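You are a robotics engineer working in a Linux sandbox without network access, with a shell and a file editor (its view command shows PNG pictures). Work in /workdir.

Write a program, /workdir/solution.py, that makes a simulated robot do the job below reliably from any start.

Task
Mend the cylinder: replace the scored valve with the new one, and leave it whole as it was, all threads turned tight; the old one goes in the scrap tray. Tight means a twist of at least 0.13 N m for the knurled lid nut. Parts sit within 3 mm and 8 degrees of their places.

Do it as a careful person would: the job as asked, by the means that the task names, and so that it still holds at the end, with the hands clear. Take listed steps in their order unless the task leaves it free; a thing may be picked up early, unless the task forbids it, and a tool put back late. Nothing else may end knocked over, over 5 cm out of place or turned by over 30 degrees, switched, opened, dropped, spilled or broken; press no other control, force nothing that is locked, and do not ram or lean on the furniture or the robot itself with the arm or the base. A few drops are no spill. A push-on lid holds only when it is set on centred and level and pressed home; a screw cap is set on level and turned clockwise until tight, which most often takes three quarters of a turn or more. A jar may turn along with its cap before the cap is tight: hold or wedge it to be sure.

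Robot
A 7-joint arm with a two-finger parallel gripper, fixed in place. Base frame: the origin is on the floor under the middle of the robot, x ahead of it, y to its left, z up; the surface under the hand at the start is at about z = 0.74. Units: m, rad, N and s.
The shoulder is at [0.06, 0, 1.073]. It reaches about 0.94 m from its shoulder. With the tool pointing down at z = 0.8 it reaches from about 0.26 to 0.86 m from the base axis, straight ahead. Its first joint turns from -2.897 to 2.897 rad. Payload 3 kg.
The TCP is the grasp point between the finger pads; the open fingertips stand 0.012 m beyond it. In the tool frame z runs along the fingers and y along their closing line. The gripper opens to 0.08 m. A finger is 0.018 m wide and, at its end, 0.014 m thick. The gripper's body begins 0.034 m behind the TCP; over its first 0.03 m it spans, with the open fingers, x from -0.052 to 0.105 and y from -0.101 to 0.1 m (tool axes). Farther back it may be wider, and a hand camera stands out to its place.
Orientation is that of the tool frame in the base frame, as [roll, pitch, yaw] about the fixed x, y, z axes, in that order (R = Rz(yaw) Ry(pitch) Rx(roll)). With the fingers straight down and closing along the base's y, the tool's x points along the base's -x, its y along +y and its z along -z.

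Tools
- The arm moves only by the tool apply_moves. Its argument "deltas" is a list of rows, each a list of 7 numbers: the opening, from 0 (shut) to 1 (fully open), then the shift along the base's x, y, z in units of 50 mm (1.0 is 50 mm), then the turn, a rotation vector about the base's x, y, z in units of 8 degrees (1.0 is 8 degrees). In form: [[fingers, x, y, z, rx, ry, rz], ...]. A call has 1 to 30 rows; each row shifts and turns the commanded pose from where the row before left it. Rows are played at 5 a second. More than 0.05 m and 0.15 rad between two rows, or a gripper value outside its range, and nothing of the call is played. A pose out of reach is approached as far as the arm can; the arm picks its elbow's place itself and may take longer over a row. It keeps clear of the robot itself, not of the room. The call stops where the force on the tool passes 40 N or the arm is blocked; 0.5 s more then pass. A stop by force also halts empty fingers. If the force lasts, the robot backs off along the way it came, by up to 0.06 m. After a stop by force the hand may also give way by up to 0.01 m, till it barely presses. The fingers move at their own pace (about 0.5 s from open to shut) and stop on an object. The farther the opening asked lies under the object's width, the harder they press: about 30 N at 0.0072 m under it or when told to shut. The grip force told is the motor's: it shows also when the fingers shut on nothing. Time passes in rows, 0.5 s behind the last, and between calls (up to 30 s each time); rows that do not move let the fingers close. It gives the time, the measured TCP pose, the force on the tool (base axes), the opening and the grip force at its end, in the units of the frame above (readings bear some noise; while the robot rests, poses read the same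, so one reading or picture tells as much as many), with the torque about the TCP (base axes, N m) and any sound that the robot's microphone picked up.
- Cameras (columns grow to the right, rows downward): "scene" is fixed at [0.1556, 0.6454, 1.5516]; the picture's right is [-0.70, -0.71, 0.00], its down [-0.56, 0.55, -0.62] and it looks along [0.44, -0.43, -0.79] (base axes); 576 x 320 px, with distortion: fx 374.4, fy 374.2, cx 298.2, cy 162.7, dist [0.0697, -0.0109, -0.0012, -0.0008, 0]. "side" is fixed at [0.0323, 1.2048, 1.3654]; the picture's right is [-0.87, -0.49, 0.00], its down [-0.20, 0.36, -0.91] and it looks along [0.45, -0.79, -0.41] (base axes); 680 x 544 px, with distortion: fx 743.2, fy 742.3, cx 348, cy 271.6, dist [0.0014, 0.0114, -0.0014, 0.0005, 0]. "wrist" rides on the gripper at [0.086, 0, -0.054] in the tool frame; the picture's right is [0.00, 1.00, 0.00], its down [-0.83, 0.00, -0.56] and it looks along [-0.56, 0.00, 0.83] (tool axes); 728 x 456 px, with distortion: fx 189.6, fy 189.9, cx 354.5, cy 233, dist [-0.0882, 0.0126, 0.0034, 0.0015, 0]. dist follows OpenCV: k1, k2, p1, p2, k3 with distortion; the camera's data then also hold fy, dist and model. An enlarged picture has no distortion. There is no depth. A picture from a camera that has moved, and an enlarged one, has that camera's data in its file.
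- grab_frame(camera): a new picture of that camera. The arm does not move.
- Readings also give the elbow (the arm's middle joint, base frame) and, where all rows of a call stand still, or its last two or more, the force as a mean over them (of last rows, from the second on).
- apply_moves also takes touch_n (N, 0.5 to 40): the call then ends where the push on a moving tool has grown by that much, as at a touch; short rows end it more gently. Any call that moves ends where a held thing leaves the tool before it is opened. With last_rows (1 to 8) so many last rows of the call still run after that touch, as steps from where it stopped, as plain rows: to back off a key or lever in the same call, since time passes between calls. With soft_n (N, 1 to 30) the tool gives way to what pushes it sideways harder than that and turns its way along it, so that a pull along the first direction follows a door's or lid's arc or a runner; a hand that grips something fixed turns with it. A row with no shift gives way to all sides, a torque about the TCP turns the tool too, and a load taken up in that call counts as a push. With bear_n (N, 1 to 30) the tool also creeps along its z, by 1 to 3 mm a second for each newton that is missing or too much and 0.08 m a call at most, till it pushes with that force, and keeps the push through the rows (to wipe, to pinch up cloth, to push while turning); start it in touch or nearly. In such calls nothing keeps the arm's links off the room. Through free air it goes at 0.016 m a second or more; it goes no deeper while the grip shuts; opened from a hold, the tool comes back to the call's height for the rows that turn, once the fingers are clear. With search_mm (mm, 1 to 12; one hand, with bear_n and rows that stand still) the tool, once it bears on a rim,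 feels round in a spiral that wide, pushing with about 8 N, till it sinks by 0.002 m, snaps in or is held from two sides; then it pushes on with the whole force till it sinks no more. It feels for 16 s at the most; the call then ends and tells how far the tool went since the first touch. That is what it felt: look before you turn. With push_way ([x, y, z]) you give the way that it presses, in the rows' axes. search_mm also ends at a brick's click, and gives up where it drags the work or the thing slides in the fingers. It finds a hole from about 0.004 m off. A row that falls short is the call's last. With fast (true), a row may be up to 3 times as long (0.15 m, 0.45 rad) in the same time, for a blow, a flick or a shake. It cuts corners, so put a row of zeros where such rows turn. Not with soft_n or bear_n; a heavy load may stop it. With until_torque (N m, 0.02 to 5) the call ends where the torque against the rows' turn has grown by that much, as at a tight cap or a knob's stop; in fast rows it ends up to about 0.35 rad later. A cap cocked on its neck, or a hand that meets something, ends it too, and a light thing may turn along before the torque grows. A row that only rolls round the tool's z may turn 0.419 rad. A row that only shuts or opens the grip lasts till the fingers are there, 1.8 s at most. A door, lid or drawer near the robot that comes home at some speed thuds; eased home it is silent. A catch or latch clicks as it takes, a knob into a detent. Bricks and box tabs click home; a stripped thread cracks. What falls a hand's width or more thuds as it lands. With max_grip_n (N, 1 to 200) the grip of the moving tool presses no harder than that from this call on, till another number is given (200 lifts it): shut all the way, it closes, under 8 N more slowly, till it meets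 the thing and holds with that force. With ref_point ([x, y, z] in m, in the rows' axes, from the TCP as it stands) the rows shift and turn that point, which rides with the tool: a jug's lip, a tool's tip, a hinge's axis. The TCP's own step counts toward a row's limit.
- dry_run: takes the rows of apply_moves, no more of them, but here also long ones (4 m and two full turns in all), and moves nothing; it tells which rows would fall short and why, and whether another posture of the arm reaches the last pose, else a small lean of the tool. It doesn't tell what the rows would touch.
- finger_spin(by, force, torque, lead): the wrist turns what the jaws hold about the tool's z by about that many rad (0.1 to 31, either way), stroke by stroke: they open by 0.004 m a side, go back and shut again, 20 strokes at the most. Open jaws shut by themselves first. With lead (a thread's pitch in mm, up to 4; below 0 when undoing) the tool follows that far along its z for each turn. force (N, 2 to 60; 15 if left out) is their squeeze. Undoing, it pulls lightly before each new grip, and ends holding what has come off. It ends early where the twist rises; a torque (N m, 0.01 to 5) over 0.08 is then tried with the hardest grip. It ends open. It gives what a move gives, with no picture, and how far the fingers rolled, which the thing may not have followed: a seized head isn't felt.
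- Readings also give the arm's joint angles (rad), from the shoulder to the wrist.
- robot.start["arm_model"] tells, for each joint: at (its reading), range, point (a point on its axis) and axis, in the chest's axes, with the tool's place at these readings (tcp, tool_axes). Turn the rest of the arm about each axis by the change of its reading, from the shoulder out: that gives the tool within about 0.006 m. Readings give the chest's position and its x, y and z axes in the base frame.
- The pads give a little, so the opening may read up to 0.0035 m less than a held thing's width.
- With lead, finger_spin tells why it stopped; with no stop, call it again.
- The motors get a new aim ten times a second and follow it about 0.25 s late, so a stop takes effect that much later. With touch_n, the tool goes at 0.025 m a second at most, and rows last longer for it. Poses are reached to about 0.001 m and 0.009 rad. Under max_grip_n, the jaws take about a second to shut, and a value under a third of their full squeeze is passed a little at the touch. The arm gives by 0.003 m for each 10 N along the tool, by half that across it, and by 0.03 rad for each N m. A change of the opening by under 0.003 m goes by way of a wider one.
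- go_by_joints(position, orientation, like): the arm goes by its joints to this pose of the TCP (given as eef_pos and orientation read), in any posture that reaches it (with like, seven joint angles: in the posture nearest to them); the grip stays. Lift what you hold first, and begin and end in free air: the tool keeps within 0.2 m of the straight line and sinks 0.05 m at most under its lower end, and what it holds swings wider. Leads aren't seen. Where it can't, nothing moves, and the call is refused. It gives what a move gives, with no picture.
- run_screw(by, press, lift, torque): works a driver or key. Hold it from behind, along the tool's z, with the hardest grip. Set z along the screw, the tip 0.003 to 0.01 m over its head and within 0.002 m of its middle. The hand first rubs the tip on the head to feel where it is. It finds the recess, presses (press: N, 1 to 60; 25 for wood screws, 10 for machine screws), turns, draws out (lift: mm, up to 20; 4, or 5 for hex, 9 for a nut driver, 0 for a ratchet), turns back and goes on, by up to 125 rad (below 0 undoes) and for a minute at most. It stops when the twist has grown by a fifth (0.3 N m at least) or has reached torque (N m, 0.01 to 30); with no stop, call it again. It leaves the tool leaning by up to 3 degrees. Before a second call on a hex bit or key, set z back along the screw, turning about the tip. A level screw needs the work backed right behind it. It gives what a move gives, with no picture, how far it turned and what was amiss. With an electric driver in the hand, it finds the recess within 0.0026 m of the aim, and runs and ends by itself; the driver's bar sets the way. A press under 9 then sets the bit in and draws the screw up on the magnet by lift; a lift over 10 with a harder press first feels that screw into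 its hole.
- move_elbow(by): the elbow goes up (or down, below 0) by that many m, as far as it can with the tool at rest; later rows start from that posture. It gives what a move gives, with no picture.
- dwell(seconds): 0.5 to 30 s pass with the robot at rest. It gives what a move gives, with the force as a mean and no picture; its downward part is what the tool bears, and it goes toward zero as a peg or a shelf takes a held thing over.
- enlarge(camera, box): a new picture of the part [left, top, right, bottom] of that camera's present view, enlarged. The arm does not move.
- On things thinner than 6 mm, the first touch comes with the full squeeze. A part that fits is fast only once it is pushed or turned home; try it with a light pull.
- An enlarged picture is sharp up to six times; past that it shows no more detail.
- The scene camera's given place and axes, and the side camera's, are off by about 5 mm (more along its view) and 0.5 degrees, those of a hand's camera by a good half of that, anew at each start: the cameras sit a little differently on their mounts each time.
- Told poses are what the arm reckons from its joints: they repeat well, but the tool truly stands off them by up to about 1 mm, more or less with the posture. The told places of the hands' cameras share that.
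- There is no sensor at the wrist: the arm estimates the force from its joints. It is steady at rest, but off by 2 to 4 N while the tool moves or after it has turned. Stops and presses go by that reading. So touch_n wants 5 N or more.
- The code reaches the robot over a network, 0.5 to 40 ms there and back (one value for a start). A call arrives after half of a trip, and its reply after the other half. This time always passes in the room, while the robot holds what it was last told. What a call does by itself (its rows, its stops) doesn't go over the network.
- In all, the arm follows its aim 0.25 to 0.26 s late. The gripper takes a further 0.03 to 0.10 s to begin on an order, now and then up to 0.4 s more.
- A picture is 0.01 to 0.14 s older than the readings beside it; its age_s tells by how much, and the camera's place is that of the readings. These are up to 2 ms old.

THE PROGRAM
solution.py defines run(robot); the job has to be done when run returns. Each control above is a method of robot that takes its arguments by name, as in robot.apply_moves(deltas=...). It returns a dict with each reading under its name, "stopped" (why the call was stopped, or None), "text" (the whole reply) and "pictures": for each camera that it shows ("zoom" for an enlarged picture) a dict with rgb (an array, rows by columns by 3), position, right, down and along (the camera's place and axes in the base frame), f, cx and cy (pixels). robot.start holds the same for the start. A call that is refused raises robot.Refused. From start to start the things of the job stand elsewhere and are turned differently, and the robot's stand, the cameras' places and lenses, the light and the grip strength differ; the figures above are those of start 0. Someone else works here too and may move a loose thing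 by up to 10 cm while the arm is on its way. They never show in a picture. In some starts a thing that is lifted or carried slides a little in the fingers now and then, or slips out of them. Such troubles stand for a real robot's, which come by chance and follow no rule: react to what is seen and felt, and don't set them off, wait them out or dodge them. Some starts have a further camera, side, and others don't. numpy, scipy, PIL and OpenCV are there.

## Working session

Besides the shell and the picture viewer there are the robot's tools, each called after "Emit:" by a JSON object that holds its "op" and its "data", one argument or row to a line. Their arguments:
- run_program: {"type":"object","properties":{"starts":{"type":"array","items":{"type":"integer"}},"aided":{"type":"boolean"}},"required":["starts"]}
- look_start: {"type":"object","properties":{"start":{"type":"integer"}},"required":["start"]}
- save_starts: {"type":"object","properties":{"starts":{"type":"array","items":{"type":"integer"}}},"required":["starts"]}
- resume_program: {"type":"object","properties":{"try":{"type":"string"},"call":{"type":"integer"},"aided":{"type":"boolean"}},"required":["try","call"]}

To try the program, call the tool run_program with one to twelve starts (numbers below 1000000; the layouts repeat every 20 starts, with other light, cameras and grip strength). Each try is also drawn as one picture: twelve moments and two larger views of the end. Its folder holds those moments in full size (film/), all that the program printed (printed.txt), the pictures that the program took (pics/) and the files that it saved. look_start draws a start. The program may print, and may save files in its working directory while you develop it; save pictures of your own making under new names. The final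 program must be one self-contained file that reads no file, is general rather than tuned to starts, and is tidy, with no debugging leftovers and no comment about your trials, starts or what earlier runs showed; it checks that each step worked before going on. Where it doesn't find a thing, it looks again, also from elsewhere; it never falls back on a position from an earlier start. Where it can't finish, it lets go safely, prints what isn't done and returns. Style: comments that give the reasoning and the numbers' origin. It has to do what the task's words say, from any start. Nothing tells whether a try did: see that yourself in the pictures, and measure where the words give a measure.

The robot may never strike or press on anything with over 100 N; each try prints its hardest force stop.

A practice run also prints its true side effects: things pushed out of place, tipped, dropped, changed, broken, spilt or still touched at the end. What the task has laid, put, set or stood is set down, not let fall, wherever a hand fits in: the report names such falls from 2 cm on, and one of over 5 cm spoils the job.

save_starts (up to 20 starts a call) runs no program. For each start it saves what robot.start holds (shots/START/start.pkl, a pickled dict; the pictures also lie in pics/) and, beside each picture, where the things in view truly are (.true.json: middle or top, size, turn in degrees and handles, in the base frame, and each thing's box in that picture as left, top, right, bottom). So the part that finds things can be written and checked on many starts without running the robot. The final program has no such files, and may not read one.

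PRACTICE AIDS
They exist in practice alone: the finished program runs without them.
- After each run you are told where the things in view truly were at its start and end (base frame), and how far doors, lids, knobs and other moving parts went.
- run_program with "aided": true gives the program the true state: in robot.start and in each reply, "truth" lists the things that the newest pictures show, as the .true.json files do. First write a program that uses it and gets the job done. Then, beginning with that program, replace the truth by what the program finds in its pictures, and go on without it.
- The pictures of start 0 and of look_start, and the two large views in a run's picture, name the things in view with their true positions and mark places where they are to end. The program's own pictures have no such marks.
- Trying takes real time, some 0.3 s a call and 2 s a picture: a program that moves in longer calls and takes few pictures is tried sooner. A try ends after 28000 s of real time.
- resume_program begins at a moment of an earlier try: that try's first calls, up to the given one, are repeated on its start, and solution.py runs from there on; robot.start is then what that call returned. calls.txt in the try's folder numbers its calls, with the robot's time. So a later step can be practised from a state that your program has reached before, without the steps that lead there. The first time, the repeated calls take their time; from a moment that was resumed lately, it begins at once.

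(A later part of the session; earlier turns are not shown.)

Emit:
{"op": "run_program", "data": {
  "starts": [1,2,3,4,5,6,9,10,11,14,18,19],
  "aided": true
}}

```text
start 1: the program ran to its end; ended at 16 s after 22 calls; force stops 0; side effects: none; picture: runs/008_start1/film.png
truly, at the start (base frame, m): new valve middle [0.619, 0.662, 0.753], turned 35.0 degrees; green valve chest middle [0.605, 0.395, 0.811], turned -90.0 degrees; valve chest lid middle [0.605, 0.395, 0.824], turned -90.0 degrees; knurled lid nut middle [0.62, 0.366, 0.834], turned -90.0 degrees; knurled lid nut middle [0.59, 0.424, 0.834], turned -90.0 degrees; scrap tray top [0.644, 0.193, 0.744], turned -91.0 degrees; scrap tray middle [0.644, 0.193, 0.746], turned -91.0 degrees
truly, at the end (base frame, m): new valve middle [0.619, 0.662, 0.753], turned 35.0 degrees; green valve chest middle [0.605, 0.395, 0.811], turned -90.0 degrees; valve chest lid middle [0.605, 0.395, 0.824], turned -90.0 degrees; knurled lid nut middle [0.62, 0.366, 0.834], turned -90.0 degrees; knurled lid nut middle [0.59, 0.424, 0.834], turned -90.0 degrees; scrap tray top [0.644, 0.193, 0.744], turned -91.0 degrees; scrap tray middle [0.644, 0.193, 0.746], turned -91.0 degrees; lagged steam cylinder middle [0.605, 0.395, 0.789], turned -90.0 degrees; valve chest leaflet middle [0.923, 0.268, 0.873], turned -91.0 degrees
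go [0.525 0.395 1.04 ] t 3.3 [0.5256, 0.3941, 1.0402] [-3.141, 0.0, -3.14] F [-0.4, 0.5, -0.7] T [-0.15, 0.06, 0.11] w 0.0799 0.0 stop None []
go [0.605 0.395 0.885] t 5.4 [0.605, 0.3956, 0.8855] [-3.141, 0.0, -3.14] F [-0.2, -1.6, 2.0] T [0.08, 0.2, 0.05] w 0.0799 0.1 stop None []
roll t 6.8 [0.6046, 0.3959, 0.8856] [-3.141, 0.003, -1.567] F [-0.1, 0.9, -1.4] T [-0.35, 0.14, -0.2] w 0.0799 0.0 stop None []
roll t 8.1 [0.6048, 0.3951, 0.8857] [3.14, -0.002, 0.005] F [0.5, 0.9, -2.4] T [-0.23, 0.51, -0.08] w 0.0799 0.1 stop None []
go [0.605 0.395 1.   ] t 9.3 [0.6053, 0.3953, 1.0001] [3.14, -0.002, -0.003] F [-0.9, 0.8, -1.7] T [-0.16, 0.41, -0.13] w 0.0799 0.1 stop None []
roll t 11.1 [0.6052, 0.3955, 0.9999] [3.138, 0.0, -2.281] F [0.0, -0.2, -1.3] T [-0.09, -0.02, -0.15] w 0.0799 0.1 stop None []
go [0.5503 0.5807 0.87  ] t 13.3 [0.5511, 0.5797, 0.8696] [-3.135, 0.003, -2.267] F [0.1, 0.3, -2.2] T [-0.19, 0.29, 0.12] w 0.0799 0.0 stop None []
go [0.644 0.193 0.87 ] t 16.4 [0.6426, 0.1941, 0.8697] [3.142, -0.004, 3.14] F [-2.0, -0.5, 0.5] T [0.08, -0.24, -0.03] w 0.0799 0.2 stop None []

start 2: the program ran to its end; ended at 14 s after 22 calls; force stops 0; side effects: none; picture: runs/008_start2/film.png
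truly, at the start (base frame, m): new valve middle [0.614, 0.282, 0.747], turned 12.0 degrees; green valve chest middle [0.605, 0.395, 0.811], turned -90.0 degrees; valve chest lid middle [0.605, 0.395, 0.824], turned -90.0 degrees; knurled lid nut middle [0.62, 0.366, 0.834], turned -90.0 degrees; knurled lid nut middle [0.59, 0.424, 0.834], turned -90.0 degrees; scrap tray top [0.621, 0.183, 0.744], turned -95.0 degrees
truly, at the end (base frame, m): new valve middle [0.614, 0.282, 0.747], turned 12.0 degrees; green valve chest middle [0.605, 0.395, 0.811], turned -90.0 degrees; valve chest lid middle [0.605, 0.395, 0.824], turned -90.0 degrees; knurled lid nut middle [0.62, 0.366, 0.834], turned -90.0 degrees; knurled lid nut middle [0.59, 0.424, 0.834], turned -90.0 degrees; scrap tray top [0.621, 0.183, 0.744], turned -95.0 degrees; scrap tray middle [0.621, 0.183, 0.746], turned -95.0 degrees; lagged steam cylinder middle [0.605, 0.395, 0.789], turned -90.0 degrees; valve chest leaflet middle [0.893, 0.252, 0.873], turned -85.0 degrees
go [0.525 0.395 1.04 ] t 3.0 [0.5246, 0.3958, 1.0413] [-3.141, 0.0, 3.141] F [1.1, -0.8, 1.4] T [0.14, 0.02, -0.09] w 0.0801 0.1 stop None []
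go [0.605 0.395 0.885] t 4.7 [0.6053, 0.3941, 0.8846] [-3.141, -0.002, 3.141] F [0.0, -1.2, 1.7] T [0.16, 0.0, 0.15] w 0.0801 0.0 stop None []
roll t 6.8 [0.6046, 0.394, 0.8846] [3.14, -0.003, -1.569] F [-0.1, -0.7, -0.3] T [-0.08, 0.02, -0.14] w 0.0801 0.1 stop None []
roll t 8.2 [0.6055, 0.3941, 0.8845] [3.138, -0.005, 0.007] F [-1.6, 0.0, 0.6] T [-0.19, -0.13, -0.35] w 0.0801 0.1 stop None []
go [0.605 0.395 1.   ] t 9.4 [0.6047, 0.3949, 0.9993] [-3.138, 0.004, -0.002] F [0.1, -0.2, -0.4] T [-0.12, 0.02, -0.23] w 0.0801 0.0 stop None []
roll t 11.4 [0.6054, 0.3949, 0.9996] [-3.14, 0.003, -2.681] F [0.4, 0.9, -0.1] T [-0.1, -0.08, -0.09] w 0.0801 0.0 stop None []
go [0.614 0.282 0.87 ] t 12.9 [0.6136, 0.2814, 0.8703] [-3.142, 0.003, -2.662] F [-0.6, -0.2, 0.9] T [-0.05, -0.05, -0.04] w 0.0801 0.0 stop None []
go [0.621 0.183 0.87 ] t 14.4 [0.6208, 0.1835, 0.8701] [3.136, 0.002, 3.141] F [0.2, -0.4, -0.4] T [-0.04, 0.17, -0.09] w 0.0801 0.1 stop None []

start 3: the program ran to its end; ended at 16 s after 22 calls; force stops 0; side effects: none; picture: runs/008_start3/film.png
truly, at the start (base frame, m): new valve middle [0.543, 0.554, 0.751], turned -23.0 degrees; green valve chest middle [0.605, 0.345, 0.811], turned -90.0 degrees; valve chest lid middle [0.605, 0.345, 0.824], turned -90.0 degrees; knurled lid nut middle [0.62, 0.316, 0.834], turned -90.0 degrees; knurled lid nut middle [0.59, 0.374, 0.834], turned -90.0 degrees; scrap tray top [0.59, 0.158, 0.744], turned -71.0 degrees
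truly, at the end (base frame, m): new valve middle [0.543, 0.554, 0.751], turned -23.0 degrees; green valve chest middle [0.605, 0.345, 0.811], turned -90.0 degrees; valve chest lid middle [0.605, 0.345, 0.824], turned -90.0 degrees; knurled lid nut middle [0.62, 0.316, 0.834], turned -90.0 degrees; knurled lid nut middle [0.59, 0.374, 0.834], turned -90.0 degrees; scrap tray top [0.59, 0.158, 0.744], turned -71.0 degrees; scrap tray middle [0.59, 0.158, 0.746], turned -71.0 degrees; lagged steam cylinder middle [0.605, 0.345, 0.789], turned -90.0 degrees; valve chest leaflet middle [0.903, 0.241, 0.873], turned -92.0 degrees; shallow blue tray middle [0.632, 0.584, 0.746], turned -79.0 degrees
go [0.525 0.345 1.04 ] t 3.2 [0.524, 0.3455, 1.0395] [3.141, 0.0, 3.142] F [0.4, 1.5, -0.8] T [-0.17, 0.07, 0.09] w 0.0799 0.1 stop None []
go [0.605 0.345 0.885] t 4.8 [0.6052, 0.3444, 0.8858] [-3.14, -0.002, 3.142] F [0.4, 0.9, -1.2] T [-0.12, 0.13, 0.08] w 0.0799 0.0 stop None []
roll t 7.0 [0.6063, 0.3448, 0.885] [3.138, -0.002, -1.572] F [-1.2, -5.9, -0.3] T [0.8, -0.04, 0.06] w 0.0799 0.1 stop None []
roll t 8.3 [0.6061, 0.3439, 0.8852] [-3.138, 0.001, 0.009] F [0.7, -7.3, 0.6] T [1.08, 0.16, -0.01] w 0.0799 0.2 stop None []
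go [0.605 0.345 1.   ] t 9.6 [0.6042, 0.3454, 1.0006] [3.14, -0.003, 0.002] F [-0.3, -8.4, -0.7] T [1.35, 0.08, -0.11] w 0.0799 0.0 stop None []
roll t 11.4 [0.6044, 0.3455, 1.0] [3.136, 0.004, -2.299] F [0.6, -2.5, -1.3] T [0.33, 0.07, -0.02] w 0.0799 0.1 stop None []
go [0.543 0.554 0.87 ] t 13.1 [0.5433, 0.555, 0.8706] [-3.135, -0.007, -2.279] F [0.9, -2.9, 0.4] T [0.47, 0.14, -0.05] w 0.0799 0.0 stop None []
go [0.59  0.158 0.87 ] t 15.5 [0.5904, 0.1573, 0.8687] [3.136, 0.002, 3.139] F [0.9, 2.1, -1.4] T [-0.17, 0.18, 0.07] w 0.0799 0.1 stop None []

start 4: the program ran to its end; ended at 12 s after 22 calls; force stops 0; side effects: none; picture: runs/008_start4/film.png
truly, at the start (base frame, m): new valve middle [0.603, 0.393, 0.747], turned 49.0 degrees; green valve chest middle [0.705, 0.345, 0.811], turned -90.0 degrees; valve chest lid middle [0.705, 0.345, 0.824], turned -90.0 degrees; knurled lid nut middle [0.72, 0.316, 0.834], turned -90.0 degrees; knurled lid nut middle [0.69, 0.374, 0.834], turned -90.0 degrees; scrap tray top [0.738, 0.133, 0.744], turned -100.0 degrees; lagged steam cylinder middle [0.705, 0.345, 0.789], turned -90.0 degrees
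truly, at the end (base frame, m): new valve middle [0.603, 0.393, 0.747], turned 49.0 degrees; green valve chest middle [0.705, 0.345, 0.811], turned -90.0 degrees; valve chest lid middle [0.705, 0.345, 0.824], turned -90.0 degrees; knurled lid nut middle [0.72, 0.316, 0.834], turned -90.0 degrees; knurled lid nut middle [0.69, 0.374, 0.834], turned -90.0 degrees; scrap tray top [0.738, 0.133, 0.744], turned -100.0 degrees; scrap tray middle [0.738, 0.133, 0.746], turned -100.0 degrees; lagged steam cylinder middle [0.705, 0.345, 0.789], turned -90.0 degrees; valve chest leaflet middle [0.982, 0.21, 0.873], turned -77.0 degrees
go [0.625 0.345 1.04 ] t 1.6 [0.6253, 0.345, 1.0402] [-3.141, -0.004, 3.142] F [-3.0, 0.7, 0.8] T [-0.25, -0.37, 0.02] w 0.0799 0.1 stop None []
go [0.705 0.345 0.885] t 3.2 [0.705, 0.3452, 0.8849] [3.14, 0.002, 3.141] F [-2.8, 0.3, 2.0] T [-0.11, -0.35, 0.23] w 0.0799 0.1 stop None []
roll t 4.5 [0.7046, 0.3449, 0.8852] [3.138, 0.003, -1.564] F [-3.1, 0.8, 2.3] T [-0.27, -0.36, 0.33] w 0.0799 0.1 stop None []
roll t 5.8 [0.7051, 0.3456, 0.8847] [-3.14, 0.002, 0.003] F [-4.5, 0.8, 5.2] T [-0.21, -0.4, 0.24] w 0.0799 0.0 stop None []
go [0.705 0.345 1.   ] t 7.0 [0.7042, 0.3449, 1.0] [3.136, 0.002, -0.007] F [-3.9, 2.4, 4.4] T [-0.38, -0.38, 0.51] w 0.0799 0.1 stop None []
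roll t 8.9 [0.7055, 0.3443, 0.9997] [3.138, 0.004, -2.524] F [-2.5, 1.5, 1.3] T [-0.22, -0.34, 0.13] w 0.0799 0.1 stop None []
go [0.603 0.393 0.87 ] t 10.2 [0.6031, 0.3928, 0.871] [-3.138, -0.004, -2.51] F [-3.5, 1.0, 0.8] T [-0.24, -0.49, 0.2] w 0.0799 0.0 stop None []
go [0.738 0.133 0.87 ] t 12.4 [0.7378, 0.133, 0.8698] [3.14, 0.002, -3.139] F [-3.4, 0.2, 1.9] T [-0.04, -0.34, 0.07] w 0.0799 0.1 stop None []

start 5: the program ran to its end; ended at 13 s after 22 calls; force stops 0; side effects: none; picture: runs/008_start5/film.png
truly, at the start (base frame, m): new valve middle [0.524, 0.152, 0.747], turned -71.0 degrees; green valve chest middle [0.655, 0.295, 0.811], turned -90.0 degrees; valve chest lid middle [0.655, 0.295, 0.824], turned -90.0 degrees; knurled lid nut middle [0.67, 0.266, 0.834], turned -90.0 degrees; knurled lid nut middle [0.64, 0.324, 0.834], turned -90.0 degrees; scrap tray top [0.627, 0.057, 0.744], turned -85.0 degrees
truly, at the end (base frame, m): new valve middle [0.524, 0.152, 0.747], turned -71.0 degrees; green valve chest middle [0.655, 0.295, 0.811], turned -90.0 degrees; valve chest lid middle [0.655, 0.295, 0.824], turned -90.0 degrees; knurled lid nut middle [0.67, 0.266, 0.834], turned -90.0 degrees; knurled lid nut middle [0.64, 0.324, 0.834], turned -90.0 degrees; scrap tray top [0.627, 0.057, 0.744], turned -85.0 degrees; scrap tray middle [0.627, 0.057, 0.746], turned -85.0 degrees; lagged steam cylinder middle [0.655, 0.295, 0.789], turned -90.0 degrees; valve chest leaflet middle [0.939, 0.183, 0.873], turned -99.0 degrees
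go [0.575 0.295 1.04 ] t 2.5 [0.5749, 0.2948, 1.0396] [3.142, 0.0, 3.142] F [0.7, -0.7, 0.4] T [-0.02, 0.26, -0.04] w 0.08 0.1 stop None []
go [0.655 0.295 0.885] t 4.7 [0.6551, 0.2949, 0.8851] [3.142, 0.0, -3.14] F [0.1, -0.7, -0.6] T [-0.04, 0.21, 0.18] w 0.08 0.1 stop None []
roll t 6.1 [0.6552, 0.2946, 0.8849] [-3.142, -0.002, -1.567] F [-2.7, -5.3, -2.4] T [0.68, -0.13, -0.01] w 0.08 0.0 stop None []
roll t 7.6 [0.6549, 0.2952, 0.8847] [3.14, 0.002, -0.002] F [-4.3, -7.4, -1.6] T [0.91, -0.17, -0.16] w 0.08 0.2 stop None []
go [0.655 0.295 1.   ] t 8.7 [0.6546, 0.2946, 1.0009] [-3.14, 0.0, -0.005] F [-3.1, -5.6, -3.0] T [0.66, -0.01, -0.09] w 0.08 0.0 stop None []
roll t 10.6 [0.6548, 0.2948, 1.0004] [3.138, 0.002, -2.836] F [1.2, -2.0, -0.7] T [0.27, 0.34, 0.13] w 0.08 0.1 stop None []
go [0.524 0.152 0.87 ] t 12.2 [0.5237, 0.1515, 0.8696] [-3.138, -0.002, -2.815] F [0.6, -1.5, -0.2] T [0.06, 0.33, 0.15] w 0.08 0.1 stop None []
go [0.627 0.057 0.87 ] t 13.5 [0.627, 0.0569, 0.8697] [-3.14, 0.0, 3.14] F [0.6, -1.9, 0.5] T [0.15, 0.27, 0.21] w 0.08 0.0 stop None []

start 6: the program ran to its end; ended at 14 s after 22 calls; force stops 0; side effects: none; picture: runs/008_start6/film.png
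truly, at the start (base frame, m): new valve middle [0.68, -0.386, 0.747], turned 51.0 degrees; green valve chest middle [0.601, -0.255, 0.811], turned -135.0 degrees; valve chest lid middle [0.601, -0.255, 0.824], turned -135.0 degrees; knurled lid nut middle [0.591, -0.286, 0.834], turned -135.0 degrees; knurled lid nut middle [0.611, -0.224, 0.834], turned -135.0 degrees; scrap tray top [0.453, -0.413, 0.744], turned -156.0 degrees; scrap tray middle [0.453, -0.413, 0.746], turned -156.0 degrees
truly, at the end (base frame, m): new valve middle [0.68, -0.386, 0.747], turned 51.0 degrees; green valve chest middle [0.601, -0.255, 0.811], turned -135.0 degrees; valve chest lid middle [0.601, -0.255, 0.824], turned -135.0 degrees; knurled lid nut middle [0.591, -0.286, 0.834], turned -135.0 degrees; knurled lid nut middle [0.611, -0.224, 0.834], turned -135.0 degrees; scrap tray top [0.453, -0.413, 0.744], turned -156.0 degrees; scrap tray middle [0.453, -0.413, 0.746], turned -156.0 degrees; lagged steam cylinder middle [0.601, -0.255, 0.789], turned -135.0 degrees; valve chest leaflet middle [0.726, -0.546, 0.873], turned -133.0 degrees
go [ 0.5444 -0.1984  1.04  ] t 2.5 [0.5451, -0.1979, 1.0401] [-3.138, -0.002, 2.356] F [0.8, -2.3, 0.5] T [0.24, 0.15, -0.23] w 0.08 0.0 stop None []
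go [ 0.601 -0.255  0.885] t 4.0 [0.6016, -0.2546, 0.8844] [-3.142, -0.002, 2.356] F [1.5, 0.1, 1.1] T [-0.04, 0.32, -0.09] w 0.08 0.1 stop None []
roll t 5.3 [0.6017, -0.2543, 0.8847] [-3.141, -0.001, -2.344] F [-0.3, 0.8, -0.7] T [0.41, 0.14, 0.05] w 0.08 0.0 stop None []
roll t 6.6 [0.6009, -0.2547, 0.8846] [3.136, 0.002, -0.787] F [-0.3, 0.9, -1.4] T [0.28, -0.06, 0.27] w 0.08 0.1 stop None []
go [ 0.601 -0.255  1.   ] t 7.8 [0.6007, -0.2551, 0.9999] [-3.138, -0.005, -0.796] F [-1.5, 2.0, -3.0] T [0.15, -0.06, 0.35] w 0.08 0.0 stop None []
roll t 9.9 [0.601, -0.2556, 0.9998] [-3.136, 0.004, 2.574] F [0.8, -0.3, -0.3] T [0.08, 0.12, -0.13] w 0.08 0.0 stop None []
go [ 0.68  -0.386  0.87 ] t 11.4 [0.6799, -0.3861, 0.8704] [3.141, -0.005, 2.596] F [0.1, 0.8, 0.5] T [-0.08, 0.12, 0.0] w 0.08 0.1 stop None []
go [ 0.453 -0.413  0.87 ] t 13.7 [0.4539, -0.4121, 0.8692] [-3.14, 0.003, 2.356] F [-0.9, -0.7, 1.4] T [0.06, -0.13, -0.11] w 0.08 0.1 stop None []

start 9: the program ran to its end; ended at 16 s after 22 calls; force stops 0; side effects: none; picture: runs/008_start9/film.png
truly, at the start (base frame, m): new valve middle [0.59, 0.508, 0.751], turned 5.0 degrees; green valve chest middle [0.655, 0.295, 0.811], turned -90.0 degrees; valve chest lid middle [0.655, 0.295, 0.824], turned -90.0 degrees; knurled lid nut middle [0.67, 0.266, 0.834], turned -90.0 degrees; knurled lid nut middle [0.64, 0.324, 0.834], turned -90.0 degrees; scrap tray top [0.641, 0.111, 0.744], turned -104.0 degrees; scrap tray middle [0.641, 0.111, 0.746], turned -104.0 degrees
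truly, at the end (base frame, m): new valve middle [0.59, 0.508, 0.751], turned 5.0 degrees; green valve chest middle [0.655, 0.295, 0.811], turned -90.0 degrees; valve chest lid middle [0.655, 0.295, 0.824], turned -90.0 degrees; knurled lid nut middle [0.67, 0.266, 0.834], turned -90.0 degrees; knurled lid nut middle [0.64, 0.324, 0.834], turned -90.0 degrees; scrap tray top [0.641, 0.111, 0.744], turned -104.0 degrees; scrap tray middle [0.641, 0.111, 0.746], turned -104.0 degrees; lagged steam cylinder middle [0.655, 0.295, 0.789], turned -90.0 degrees; valve chest leaflet middle [0.976, 0.178, 0.873], turned -91.0 degrees; shallow blue tray middle [0.685, 0.53, 0.746], turned -80.0 degrees
go [0.575 0.295 1.04 ] t 2.8 [0.5747, 0.2949, 1.0391] [3.14, 0.0, -3.14] F [-2.1, 1.1, -0.7] T [0.01, -0.26, -0.03] w 0.08 0.0 stop None []
go [0.655 0.295 0.885] t 4.4 [0.6552, 0.2948, 0.8852] [3.14, -0.002, -3.14] F [-2.0, -0.2, 0.2] T [0.05, -0.32, 0.09] w 0.08 0.1 stop None []
roll t 5.9 [0.6552, 0.2948, 0.8859] [-3.14, 0.003, -1.572] F [-5.5, 1.6, 2.3] T [0.24, -0.11, 0.41] w 0.08 0.0 stop None []
roll t 7.3 [0.6557, 0.2954, 0.8859] [-3.14, -0.002, 0.011] F [-5.8, 3.5, 4.3] T [0.15, -0.12, 0.53] w 0.08 0.1 stop None []
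go [0.655 0.295 1.   ] t 8.5 [0.6549, 0.2944, 0.9999] [3.142, 0.002, 0.0] F [-6.5, 2.7, 4.1] T [0.11, -0.06, 0.5] w 0.08 0.0 stop None []
roll t 10.2 [0.654, 0.2948, 0.9994] [3.136, 0.005, -2.389] F [-4.8, 0.8, 2.2] T [0.1, -0.31, 0.29] w 0.08 0.1 stop None []
go [0.59  0.508 0.87 ] t 12.7 [0.5908, 0.5064, 0.8705] [-3.138, -0.002, -2.37] F [-3.6, 1.9, 1.0] T [-0.11, -0.21, 0.3] w 0.08 0.1 stop None []
go [0.641 0.111 0.87 ] t 15.8 [0.6407, 0.1136, 0.8684] [3.141, -0.002, 3.142] F [-3.6, 2.2, -1.0] T [-0.16, -0.36, -0.02] w 0.08 0.0 stop None []

start 10: the program ran to its end; ended at 13 s after 22 calls; force stops 0; side effects: none; picture: runs/008_start10/film.png
truly, at the start (base frame, m): new valve middle [0.648, 0.263, 0.747], turned -123.0 degrees; green valve chest middle [0.605, 0.395, 0.811], turned -90.0 degrees; valve chest lid middle [0.605, 0.395, 0.824], turned -90.0 degrees; knurled lid nut middle [0.62, 0.366, 0.834], turned -90.0 degrees; knurled lid nut middle [0.59, 0.424, 0.834], turned -90.0 degrees; scrap tray top [0.583, 0.146, 0.744], turned -108.0 degrees; lagged steam cylinder middle [0.605, 0.395, 0.789], turned -90.0 degrees
truly, at the end (base frame, m): new valve middle [0.648, 0.263, 0.747], turned -123.0 degrees; green valve chest middle [0.605, 0.395, 0.811], turned -90.0 degrees; valve chest lid middle [0.605, 0.395, 0.824], turned -90.0 degrees; knurled lid nut middle [0.62, 0.366, 0.834], turned -90.0 degrees; knurled lid nut middle [0.59, 0.424, 0.834], turned -90.0 degrees; scrap tray top [0.583, 0.146, 0.744], turned -108.0 degrees; scrap tray middle [0.583, 0.146, 0.746], turned -108.0 degrees; lagged steam cylinder middle [0.605, 0.395, 0.789], turned -90.0 degrees; valve chest leaflet middle [0.913, 0.254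, 0.873], turned -88.0 degrees
go [0.525 0.395 1.04 ] t 2.2 [0.5243, 0.3963, 1.0413] [-3.142, 0.0, 3.141] F [-1.1, -0.1, 0.6] T [0.13, -0.11, 0.07] w 0.08 0.0 stop None []
go [0.605 0.395 0.885] t 4.5 [0.6059, 0.394, 0.8845] [-3.142, 0.0, 3.141] F [-1.8, 0.7, 1.6] T [-0.05, -0.13, 0.01] w 0.08 0.2 stop None []
roll t 5.9 [0.6059, 0.3943, 0.8841] [-3.14, 0.002, -1.562] F [2.1, 0.2, -1.6] T [0.59, 0.52, -0.16] w 0.08 0.1 stop None []
roll t 7.3 [0.606, 0.3948, 0.8845] [3.142, 0.004, 0.002] F [1.8, 0.1, -0.7] T [0.63, 0.54, -0.25] w 0.08 0.0 stop None []
go [0.605 0.395 1.   ] t 8.6 [0.6046, 0.3943, 1.0001] [3.14, -0.006, -0.005] F [2.6, 0.2, -0.5] T [0.75, 0.63, -0.32] w 0.08 0.1 stop None []
roll t 10.6 [0.6047, 0.3944, 1.0001] [-3.142, -0.003, -2.731] F [-0.3, 0.0, 0.3] T [0.16, -0.01, 0.04] w 0.08 0.0 stop None []
go [0.648 0.263 0.87 ] t 12.0 [0.648, 0.2626, 0.8701] [-3.138, 0.0, -2.711] F [-0.2, -1.0, 0.3] T [0.31, 0.08, -0.02] w 0.08 0.1 stop None []
go [0.583 0.146 0.87 ] t 13.4 [0.5828, 0.1466, 0.8698] [3.133, 0.0, 3.135] F [-0.8, 1.2, 0.3] T [-0.1, -0.03, -0.01] w 0.08 0.0 stop None []

start 11: the program ran to its end; ended at 13 s after 22 calls; force stops 0; side effects: none; picture: runs/008_start11/film.png
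truly, at the start (base frame, m): new valve middle [0.694, 0.577, 0.751], turned -124.0 degrees; green valve chest middle [0.705, 0.395, 0.811], turned -90.0 degrees; valve chest lid middle [0.705, 0.395, 0.824], turned -90.0 degrees; knurled lid nut middle [0.72, 0.366, 0.834], turned -90.0 degrees; knurled lid nut middle [0.69, 0.424, 0.834], turned -90.0 degrees; scrap tray top [0.684, 0.155, 0.744], turned -100.0 degrees
truly, at the end (base frame, m): new valve middle [0.694, 0.577, 0.751], turned -124.0 degrees; green valve chest middle [0.705, 0.395, 0.811], turned -90.0 degrees; valve chest lid middle [0.705, 0.395, 0.824], turned -90.0 degrees; knurled lid nut middle [0.72, 0.366, 0.834], turned -90.0 degrees; knurled lid nut middle [0.69, 0.424, 0.834], turned -90.0 degrees; scrap tray top [0.684, 0.155, 0.744], turned -100.0 degrees; scrap tray middle [0.684, 0.155, 0.746], turned -100.0 degrees; lagged steam cylinder middle [0.705, 0.395, 0.789], turned -90.0 degrees; valve chest leaflet middle [1.004, 0.257, 0.873], turned -91.0 degrees
go [0.625 0.395 1.04 ] t 2.0 [0.6256, 0.3947, 1.0402] [-3.141, -0.004, -3.14] F [0.8, -0.1, 1.3] T [0.09, 0.12, -0.1] w 0.0801 0.1 stop None []
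go [0.705 0.395 0.885] t 3.7 [0.704, 0.3952, 0.8842] [-3.141, -0.002, -3.14] F [1.0, -0.5, 0.4] T [0.09, 0.08, 0.08] w 0.0801 0.1 stop None []
roll t 5.1 [0.7047, 0.3944, 0.8845] [-3.14, 0.0, -1.571] F [0.8, -0.9, 1.5] T [-0.02, -0.02, 0.09] w 0.0801 0.0 stop None []
roll t 6.5 [0.7042, 0.3958, 0.8851] [3.14, 0.007, 0.003] F [0.6, -1.4, 1.5] T [0.08, 0.07, 0.02] w 0.0801 0.0 stop None []
go [0.705 0.395 1.   ] t 7.7 [0.7051, 0.3946, 0.999] [3.141, -0.003, 0.0] F [1.3, -2.0, 0.9] T [0.2, 0.35, 0.27] w 0.0801 0.0 stop None []
roll t 9.6 [0.7054, 0.3948, 0.9996] [-3.14, 0.0, -2.409] F [0.1, -0.6, 0.3] T [-0.01, 0.09, -0.01] w 0.0801 0.1 stop None []
go [0.6221 0.5115 0.87  ] t 11.2 [0.622, 0.5106, 0.8702] [-3.138, 0.0, -2.405] F [1.4, 0.4, 0.9] T [0.01, 0.05, -0.11] w 0.0801 0.0 stop None []
go [0.684 0.155 0.87 ] t 13.4 [0.6838, 0.1553, 0.8699] [3.134, -0.002, -3.138] F [1.2, 0.3, 0.1] T [-0.25, 0.19, -0.03] w 0.0801 0.0 stop None []

start 14: the program ran to its end; ended at 14 s after 22 calls; force stops 0; side effects: none; picture: runs/008_start14/film.png
truly, at the start (base frame, m): new valve middle [0.536, 0.496, 0.747], turned -2.0 degrees; green valve chest middle [0.705, 0.295, 0.811], turned -90.0 degrees; valve chest lid middle [0.705, 0.295, 0.824], turned -90.0 degrees; knurled lid nut middle [0.72, 0.266, 0.834], turned -90.0 degrees; knurled lid nut middle [0.69, 0.324, 0.834], turned -90.0 degrees; scrap tray top [0.723, 0.091, 0.744], turned -110.0 degrees; scrap tray middle [0.723, 0.091, 0.746], turned -110.0 degrees
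truly, at the end (base frame, m): new valve middle [0.536, 0.496, 0.747], turned -2.0 degrees; green valve chest middle [0.705, 0.295, 0.811], turned -90.0 degrees; valve chest lid middle [0.705, 0.295, 0.824], turned -90.0 degrees; knurled lid nut middle [0.72, 0.266, 0.834], turned -90.0 degrees; knurled lid nut middle [0.69, 0.324, 0.834], turned -90.0 degrees; scrap tray top [0.723, 0.091, 0.744], turned -110.0 degrees; scrap tray middle [0.723, 0.091, 0.746], turned -110.0 degrees; lagged steam cylinder middle [0.705, 0.295, 0.789], turned -90.0 degrees; valve chest leaflet middle [0.996, 0.204, 0.873], turned -94.0 degrees
go [0.625 0.295 1.04 ] t 2.5 [0.6248, 0.296, 1.0392] [-3.14, -0.002, -3.141] F [-1.5, -0.5, -1.8] T [0.09, -0.25, -0.02] w 0.0801 0.0 stop None []
go [0.705 0.295 0.885] t 4.1 [0.7049, 0.2939, 0.8859] [3.142, -0.002, -3.141] F [-1.1, 0.1, -0.9] T [-0.05, -0.12, 0.0] w 0.0801 0.0 stop None []
roll t 5.4 [0.7051, 0.2944, 0.8857] [3.141, -0.001, -1.563] F [-1.5, 0.4, -0.6] T [0.09, -0.1, 0.27] w 0.0801 0.0 stop None []
roll t 6.7 [0.705, 0.2945, 0.8858] [3.14, 0.002, 0.002] F [-0.8, -0.1, -0.9] T [0.16, 0.03, 0.26] w 0.0801 0.0 stop None []
go [0.705 0.295 1.   ] t 7.9 [0.7049, 0.2941, 1.0009] [3.14, 0.002, -0.011] F [-1.5, 0.8, -2.4] T [0.25, -0.16, 0.24] w 0.0801 0.0 stop None []
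roll t 9.7 [0.705, 0.295, 1.0004] [-3.142, -0.002, -2.339] F [-0.9, 0.9, -0.8] T [0.01, -0.13, 0.11] w 0.0801 0.0 stop None []
go [0.536 0.496 0.87 ] t 11.6 [0.5367, 0.4952, 0.8702] [-3.138, 0.0, -2.335] F [-2.1, -0.1, -1.0] T [0.08, -0.21, 0.07] w 0.0801 0.1 stop None []
go [0.723 0.091 0.87 ] t 14.2 [0.7222, 0.0915, 0.8706] [3.133, -0.002, 3.141] F [-1.8, 0.1, -2.2] T [0.05, -0.23, -0.03] w 0.0801 0.1 stop None []

start 18: the program ran to its end; ended at 14 s after 22 calls; force stops 0; side effects: none; picture: runs/008_start18/film.png
truly, at the start (base frame, m): new valve middle [0.096, 0.715, 0.751], turned 109.0 degrees; green valve chest middle [0.29, 0.636, 0.811], turned -45.0 degrees; valve chest lid middle [0.29, 0.636, 0.824], turned -45.0 degrees; knurled lid nut middle [0.321, 0.626, 0.834], turned -45.0 degrees; knurled lid nut middle [0.259, 0.646, 0.834], turned -45.0 degrees; scrap tray top [0.468, 0.518, 0.744], turned -37.0 degrees
truly, at the end (base frame, m): new valve middle [0.096, 0.715, 0.751], turned 109.0 degrees; green valve chest middle [0.29, 0.636, 0.811], turned -45.0 degrees; valve chest lid middle [0.29, 0.636, 0.824], turned -45.0 degrees; knurled lid nut middle [0.321, 0.626, 0.834], turned -45.0 degrees; knurled lid nut middle [0.259, 0.646, 0.834], turned -45.0 degrees; scrap tray top [0.468, 0.518, 0.744], turned -37.0 degrees; scrap tray middle [0.468, 0.518, 0.746], turned -37.0 degrees; lagged steam cylinder middle [0.29, 0.636, 0.789], turned -45.0 degrees; valve chest leaflet middle [0.576, 0.749, 0.873], turned -39.0 degrees
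go [0.2334 0.5794 1.04  ] t 2.0 [0.234, 0.5793, 1.0402] [3.14, -0.005, -2.351] F [-2.3, 0.9, 0.3] T [-0.29, -0.45, 0.18] w 0.08 0.1 stop None []
go [0.29  0.636 0.885] t 3.6 [0.2896, 0.6352, 0.8843] [-3.14, 0.002, -2.358] F [-2.4, 0.5, 1.1] T [-0.1, -0.32, -0.07] w 0.08 0.0 stop None []
roll t 4.9 [0.2899, 0.6355, 0.8838] [-3.14, 0.002, -0.784] F [-4.1, 1.6, 0.4] T [-0.41, -0.47, -0.08] w 0.08 0.1 stop None []
roll t 6.3 [0.2897, 0.6363, 0.8846] [-3.14, 0.003, 0.789] F [-3.3, 0.5, -0.6] T [-0.2, -0.27, -0.16] w 0.08 0.2 stop None []
go [0.29  0.636 1.   ] t 7.5 [0.2897, 0.6354, 0.9998] [-3.138, 0.002, 0.779] F [-3.5, 0.9, -0.2] T [-0.32, -0.53, -0.05] w 0.08 0.0 stop None []
roll t 9.2 [0.2906, 0.6354, 1.0001] [-3.14, 0.007, -1.628] F [-3.7, 0.3, 0.1] T [-0.4, -0.43, 0.04] w 0.08 0.1 stop None []
go [0.096 0.715 0.87 ] t 11.7 [0.0972, 0.7158, 0.8701] [3.14, -0.005, -1.616] F [-2.3, 0.5, 0.8] T [-0.31, -0.27, -0.05] w 0.08 0.0 stop None []
go [0.468 0.518 0.87 ] t 14.2 [0.4682, 0.5165, 0.8706] [-3.14, -0.003, -2.353] F [-1.1, -0.8, 0.0] T [-0.18, -0.11, 0.08] w 0.08 0.1 stop None []

start 19: the program ran to its end; ended at 13 s after 22 calls; force stops 0; side effects: none; picture: runs/008_start19/film.png
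truly, at the start (base frame, m): new valve middle [0.618, -0.092, 0.747], turned 31.0 degrees; green valve chest middle [0.707, -0.148, 0.811], turned -135.0 degrees; valve chest lid middle [0.707, -0.148, 0.824], turned -135.0 degrees; knurled lid nut middle [0.697, -0.18, 0.834], turned -135.0 degrees; knurled lid nut middle [0.717, -0.117, 0.834], turned -135.0 degrees; scrap tray top [0.56, -0.305, 0.744], turned -132.0 degrees
truly, at the end (base frame, m): new valve middle [0.618, -0.092, 0.747], turned 31.0 degrees; green valve chest middle [0.707, -0.148, 0.811], turned -135.0 degrees; valve chest lid middle [0.707, -0.148, 0.824], turned -135.0 degrees; knurled lid nut middle [0.697, -0.18, 0.834], turned -135.0 degrees; knurled lid nut middle [0.717, -0.117, 0.834], turned -135.0 degrees; scrap tray top [0.56, -0.305, 0.744], turned -132.0 degrees; scrap tray middle [0.56, -0.305, 0.746], turned -132.0 degrees; lagged steam cylinder middle [0.707, -0.148, 0.789], turned -135.0 degrees; valve chest leaflet middle [0.816, -0.45, 0.873], turned -132.0 degrees
go [ 0.6504 -0.0914  1.04  ] t 2.1 [0.6499, -0.0918, 1.0402] [3.14, -0.003, 2.351] F [0.8, -0.4, -0.2] T [0.15, 0.0, -0.06] w 0.0801 0.0 stop None []
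go [ 0.707 -0.148  0.885] t 3.7 [0.7067, -0.1475, 0.8852] [3.14, -0.001, 2.365] F [0.9, 0.4, -0.2] T [-0.02, -0.03, -0.19] w 0.0801 0.1 stop None []
roll t 5.2 [0.7078, -0.1474, 0.8852] [-3.137, 0.0, -2.354] F [-1.1, 1.6, 1.0] T [-0.25, -0.2, -0.05] w 0.0801 0.0 stop None []
roll t 6.6 [0.7077, -0.1469, 0.8851] [-3.138, 0.002, -0.782] F [1.0, 3.0, -0.2] T [-0.37, -0.06, 0.19] w 0.0801 0.0 stop None []
go [ 0.707 -0.148  1.   ] t 7.8 [0.7067, -0.1487, 0.9989] [3.136, 0.0, -0.793] F [0.9, 2.7, 1.9] T [-0.31, 0.02, 0.18] w 0.0801 0.0 stop None []
roll t 9.8 [0.7065, -0.1485, 0.9994] [3.14, 0.003, 2.978] F [1.0, 2.1, 3.1] T [-0.18, 0.1, -0.13] w 0.0801 0.1 stop None []
go [ 0.618 -0.092  0.87 ] t 11.2 [0.618, -0.0915, 0.8706] [3.14, -0.004, 2.98] F [0.4, 0.1, 0.3] T [0.18, -0.02, 0.02] w 0.0801 0.1 stop None []
go [ 0.56  -0.305  0.87 ] t 12.8 [0.5598, -0.3058, 0.8699] [3.14, -0.004, 2.358] F [-0.3, 0.2, -0.5] T [0.04, -0.12, -0.08] w 0.0801 0.0 stop None []
```

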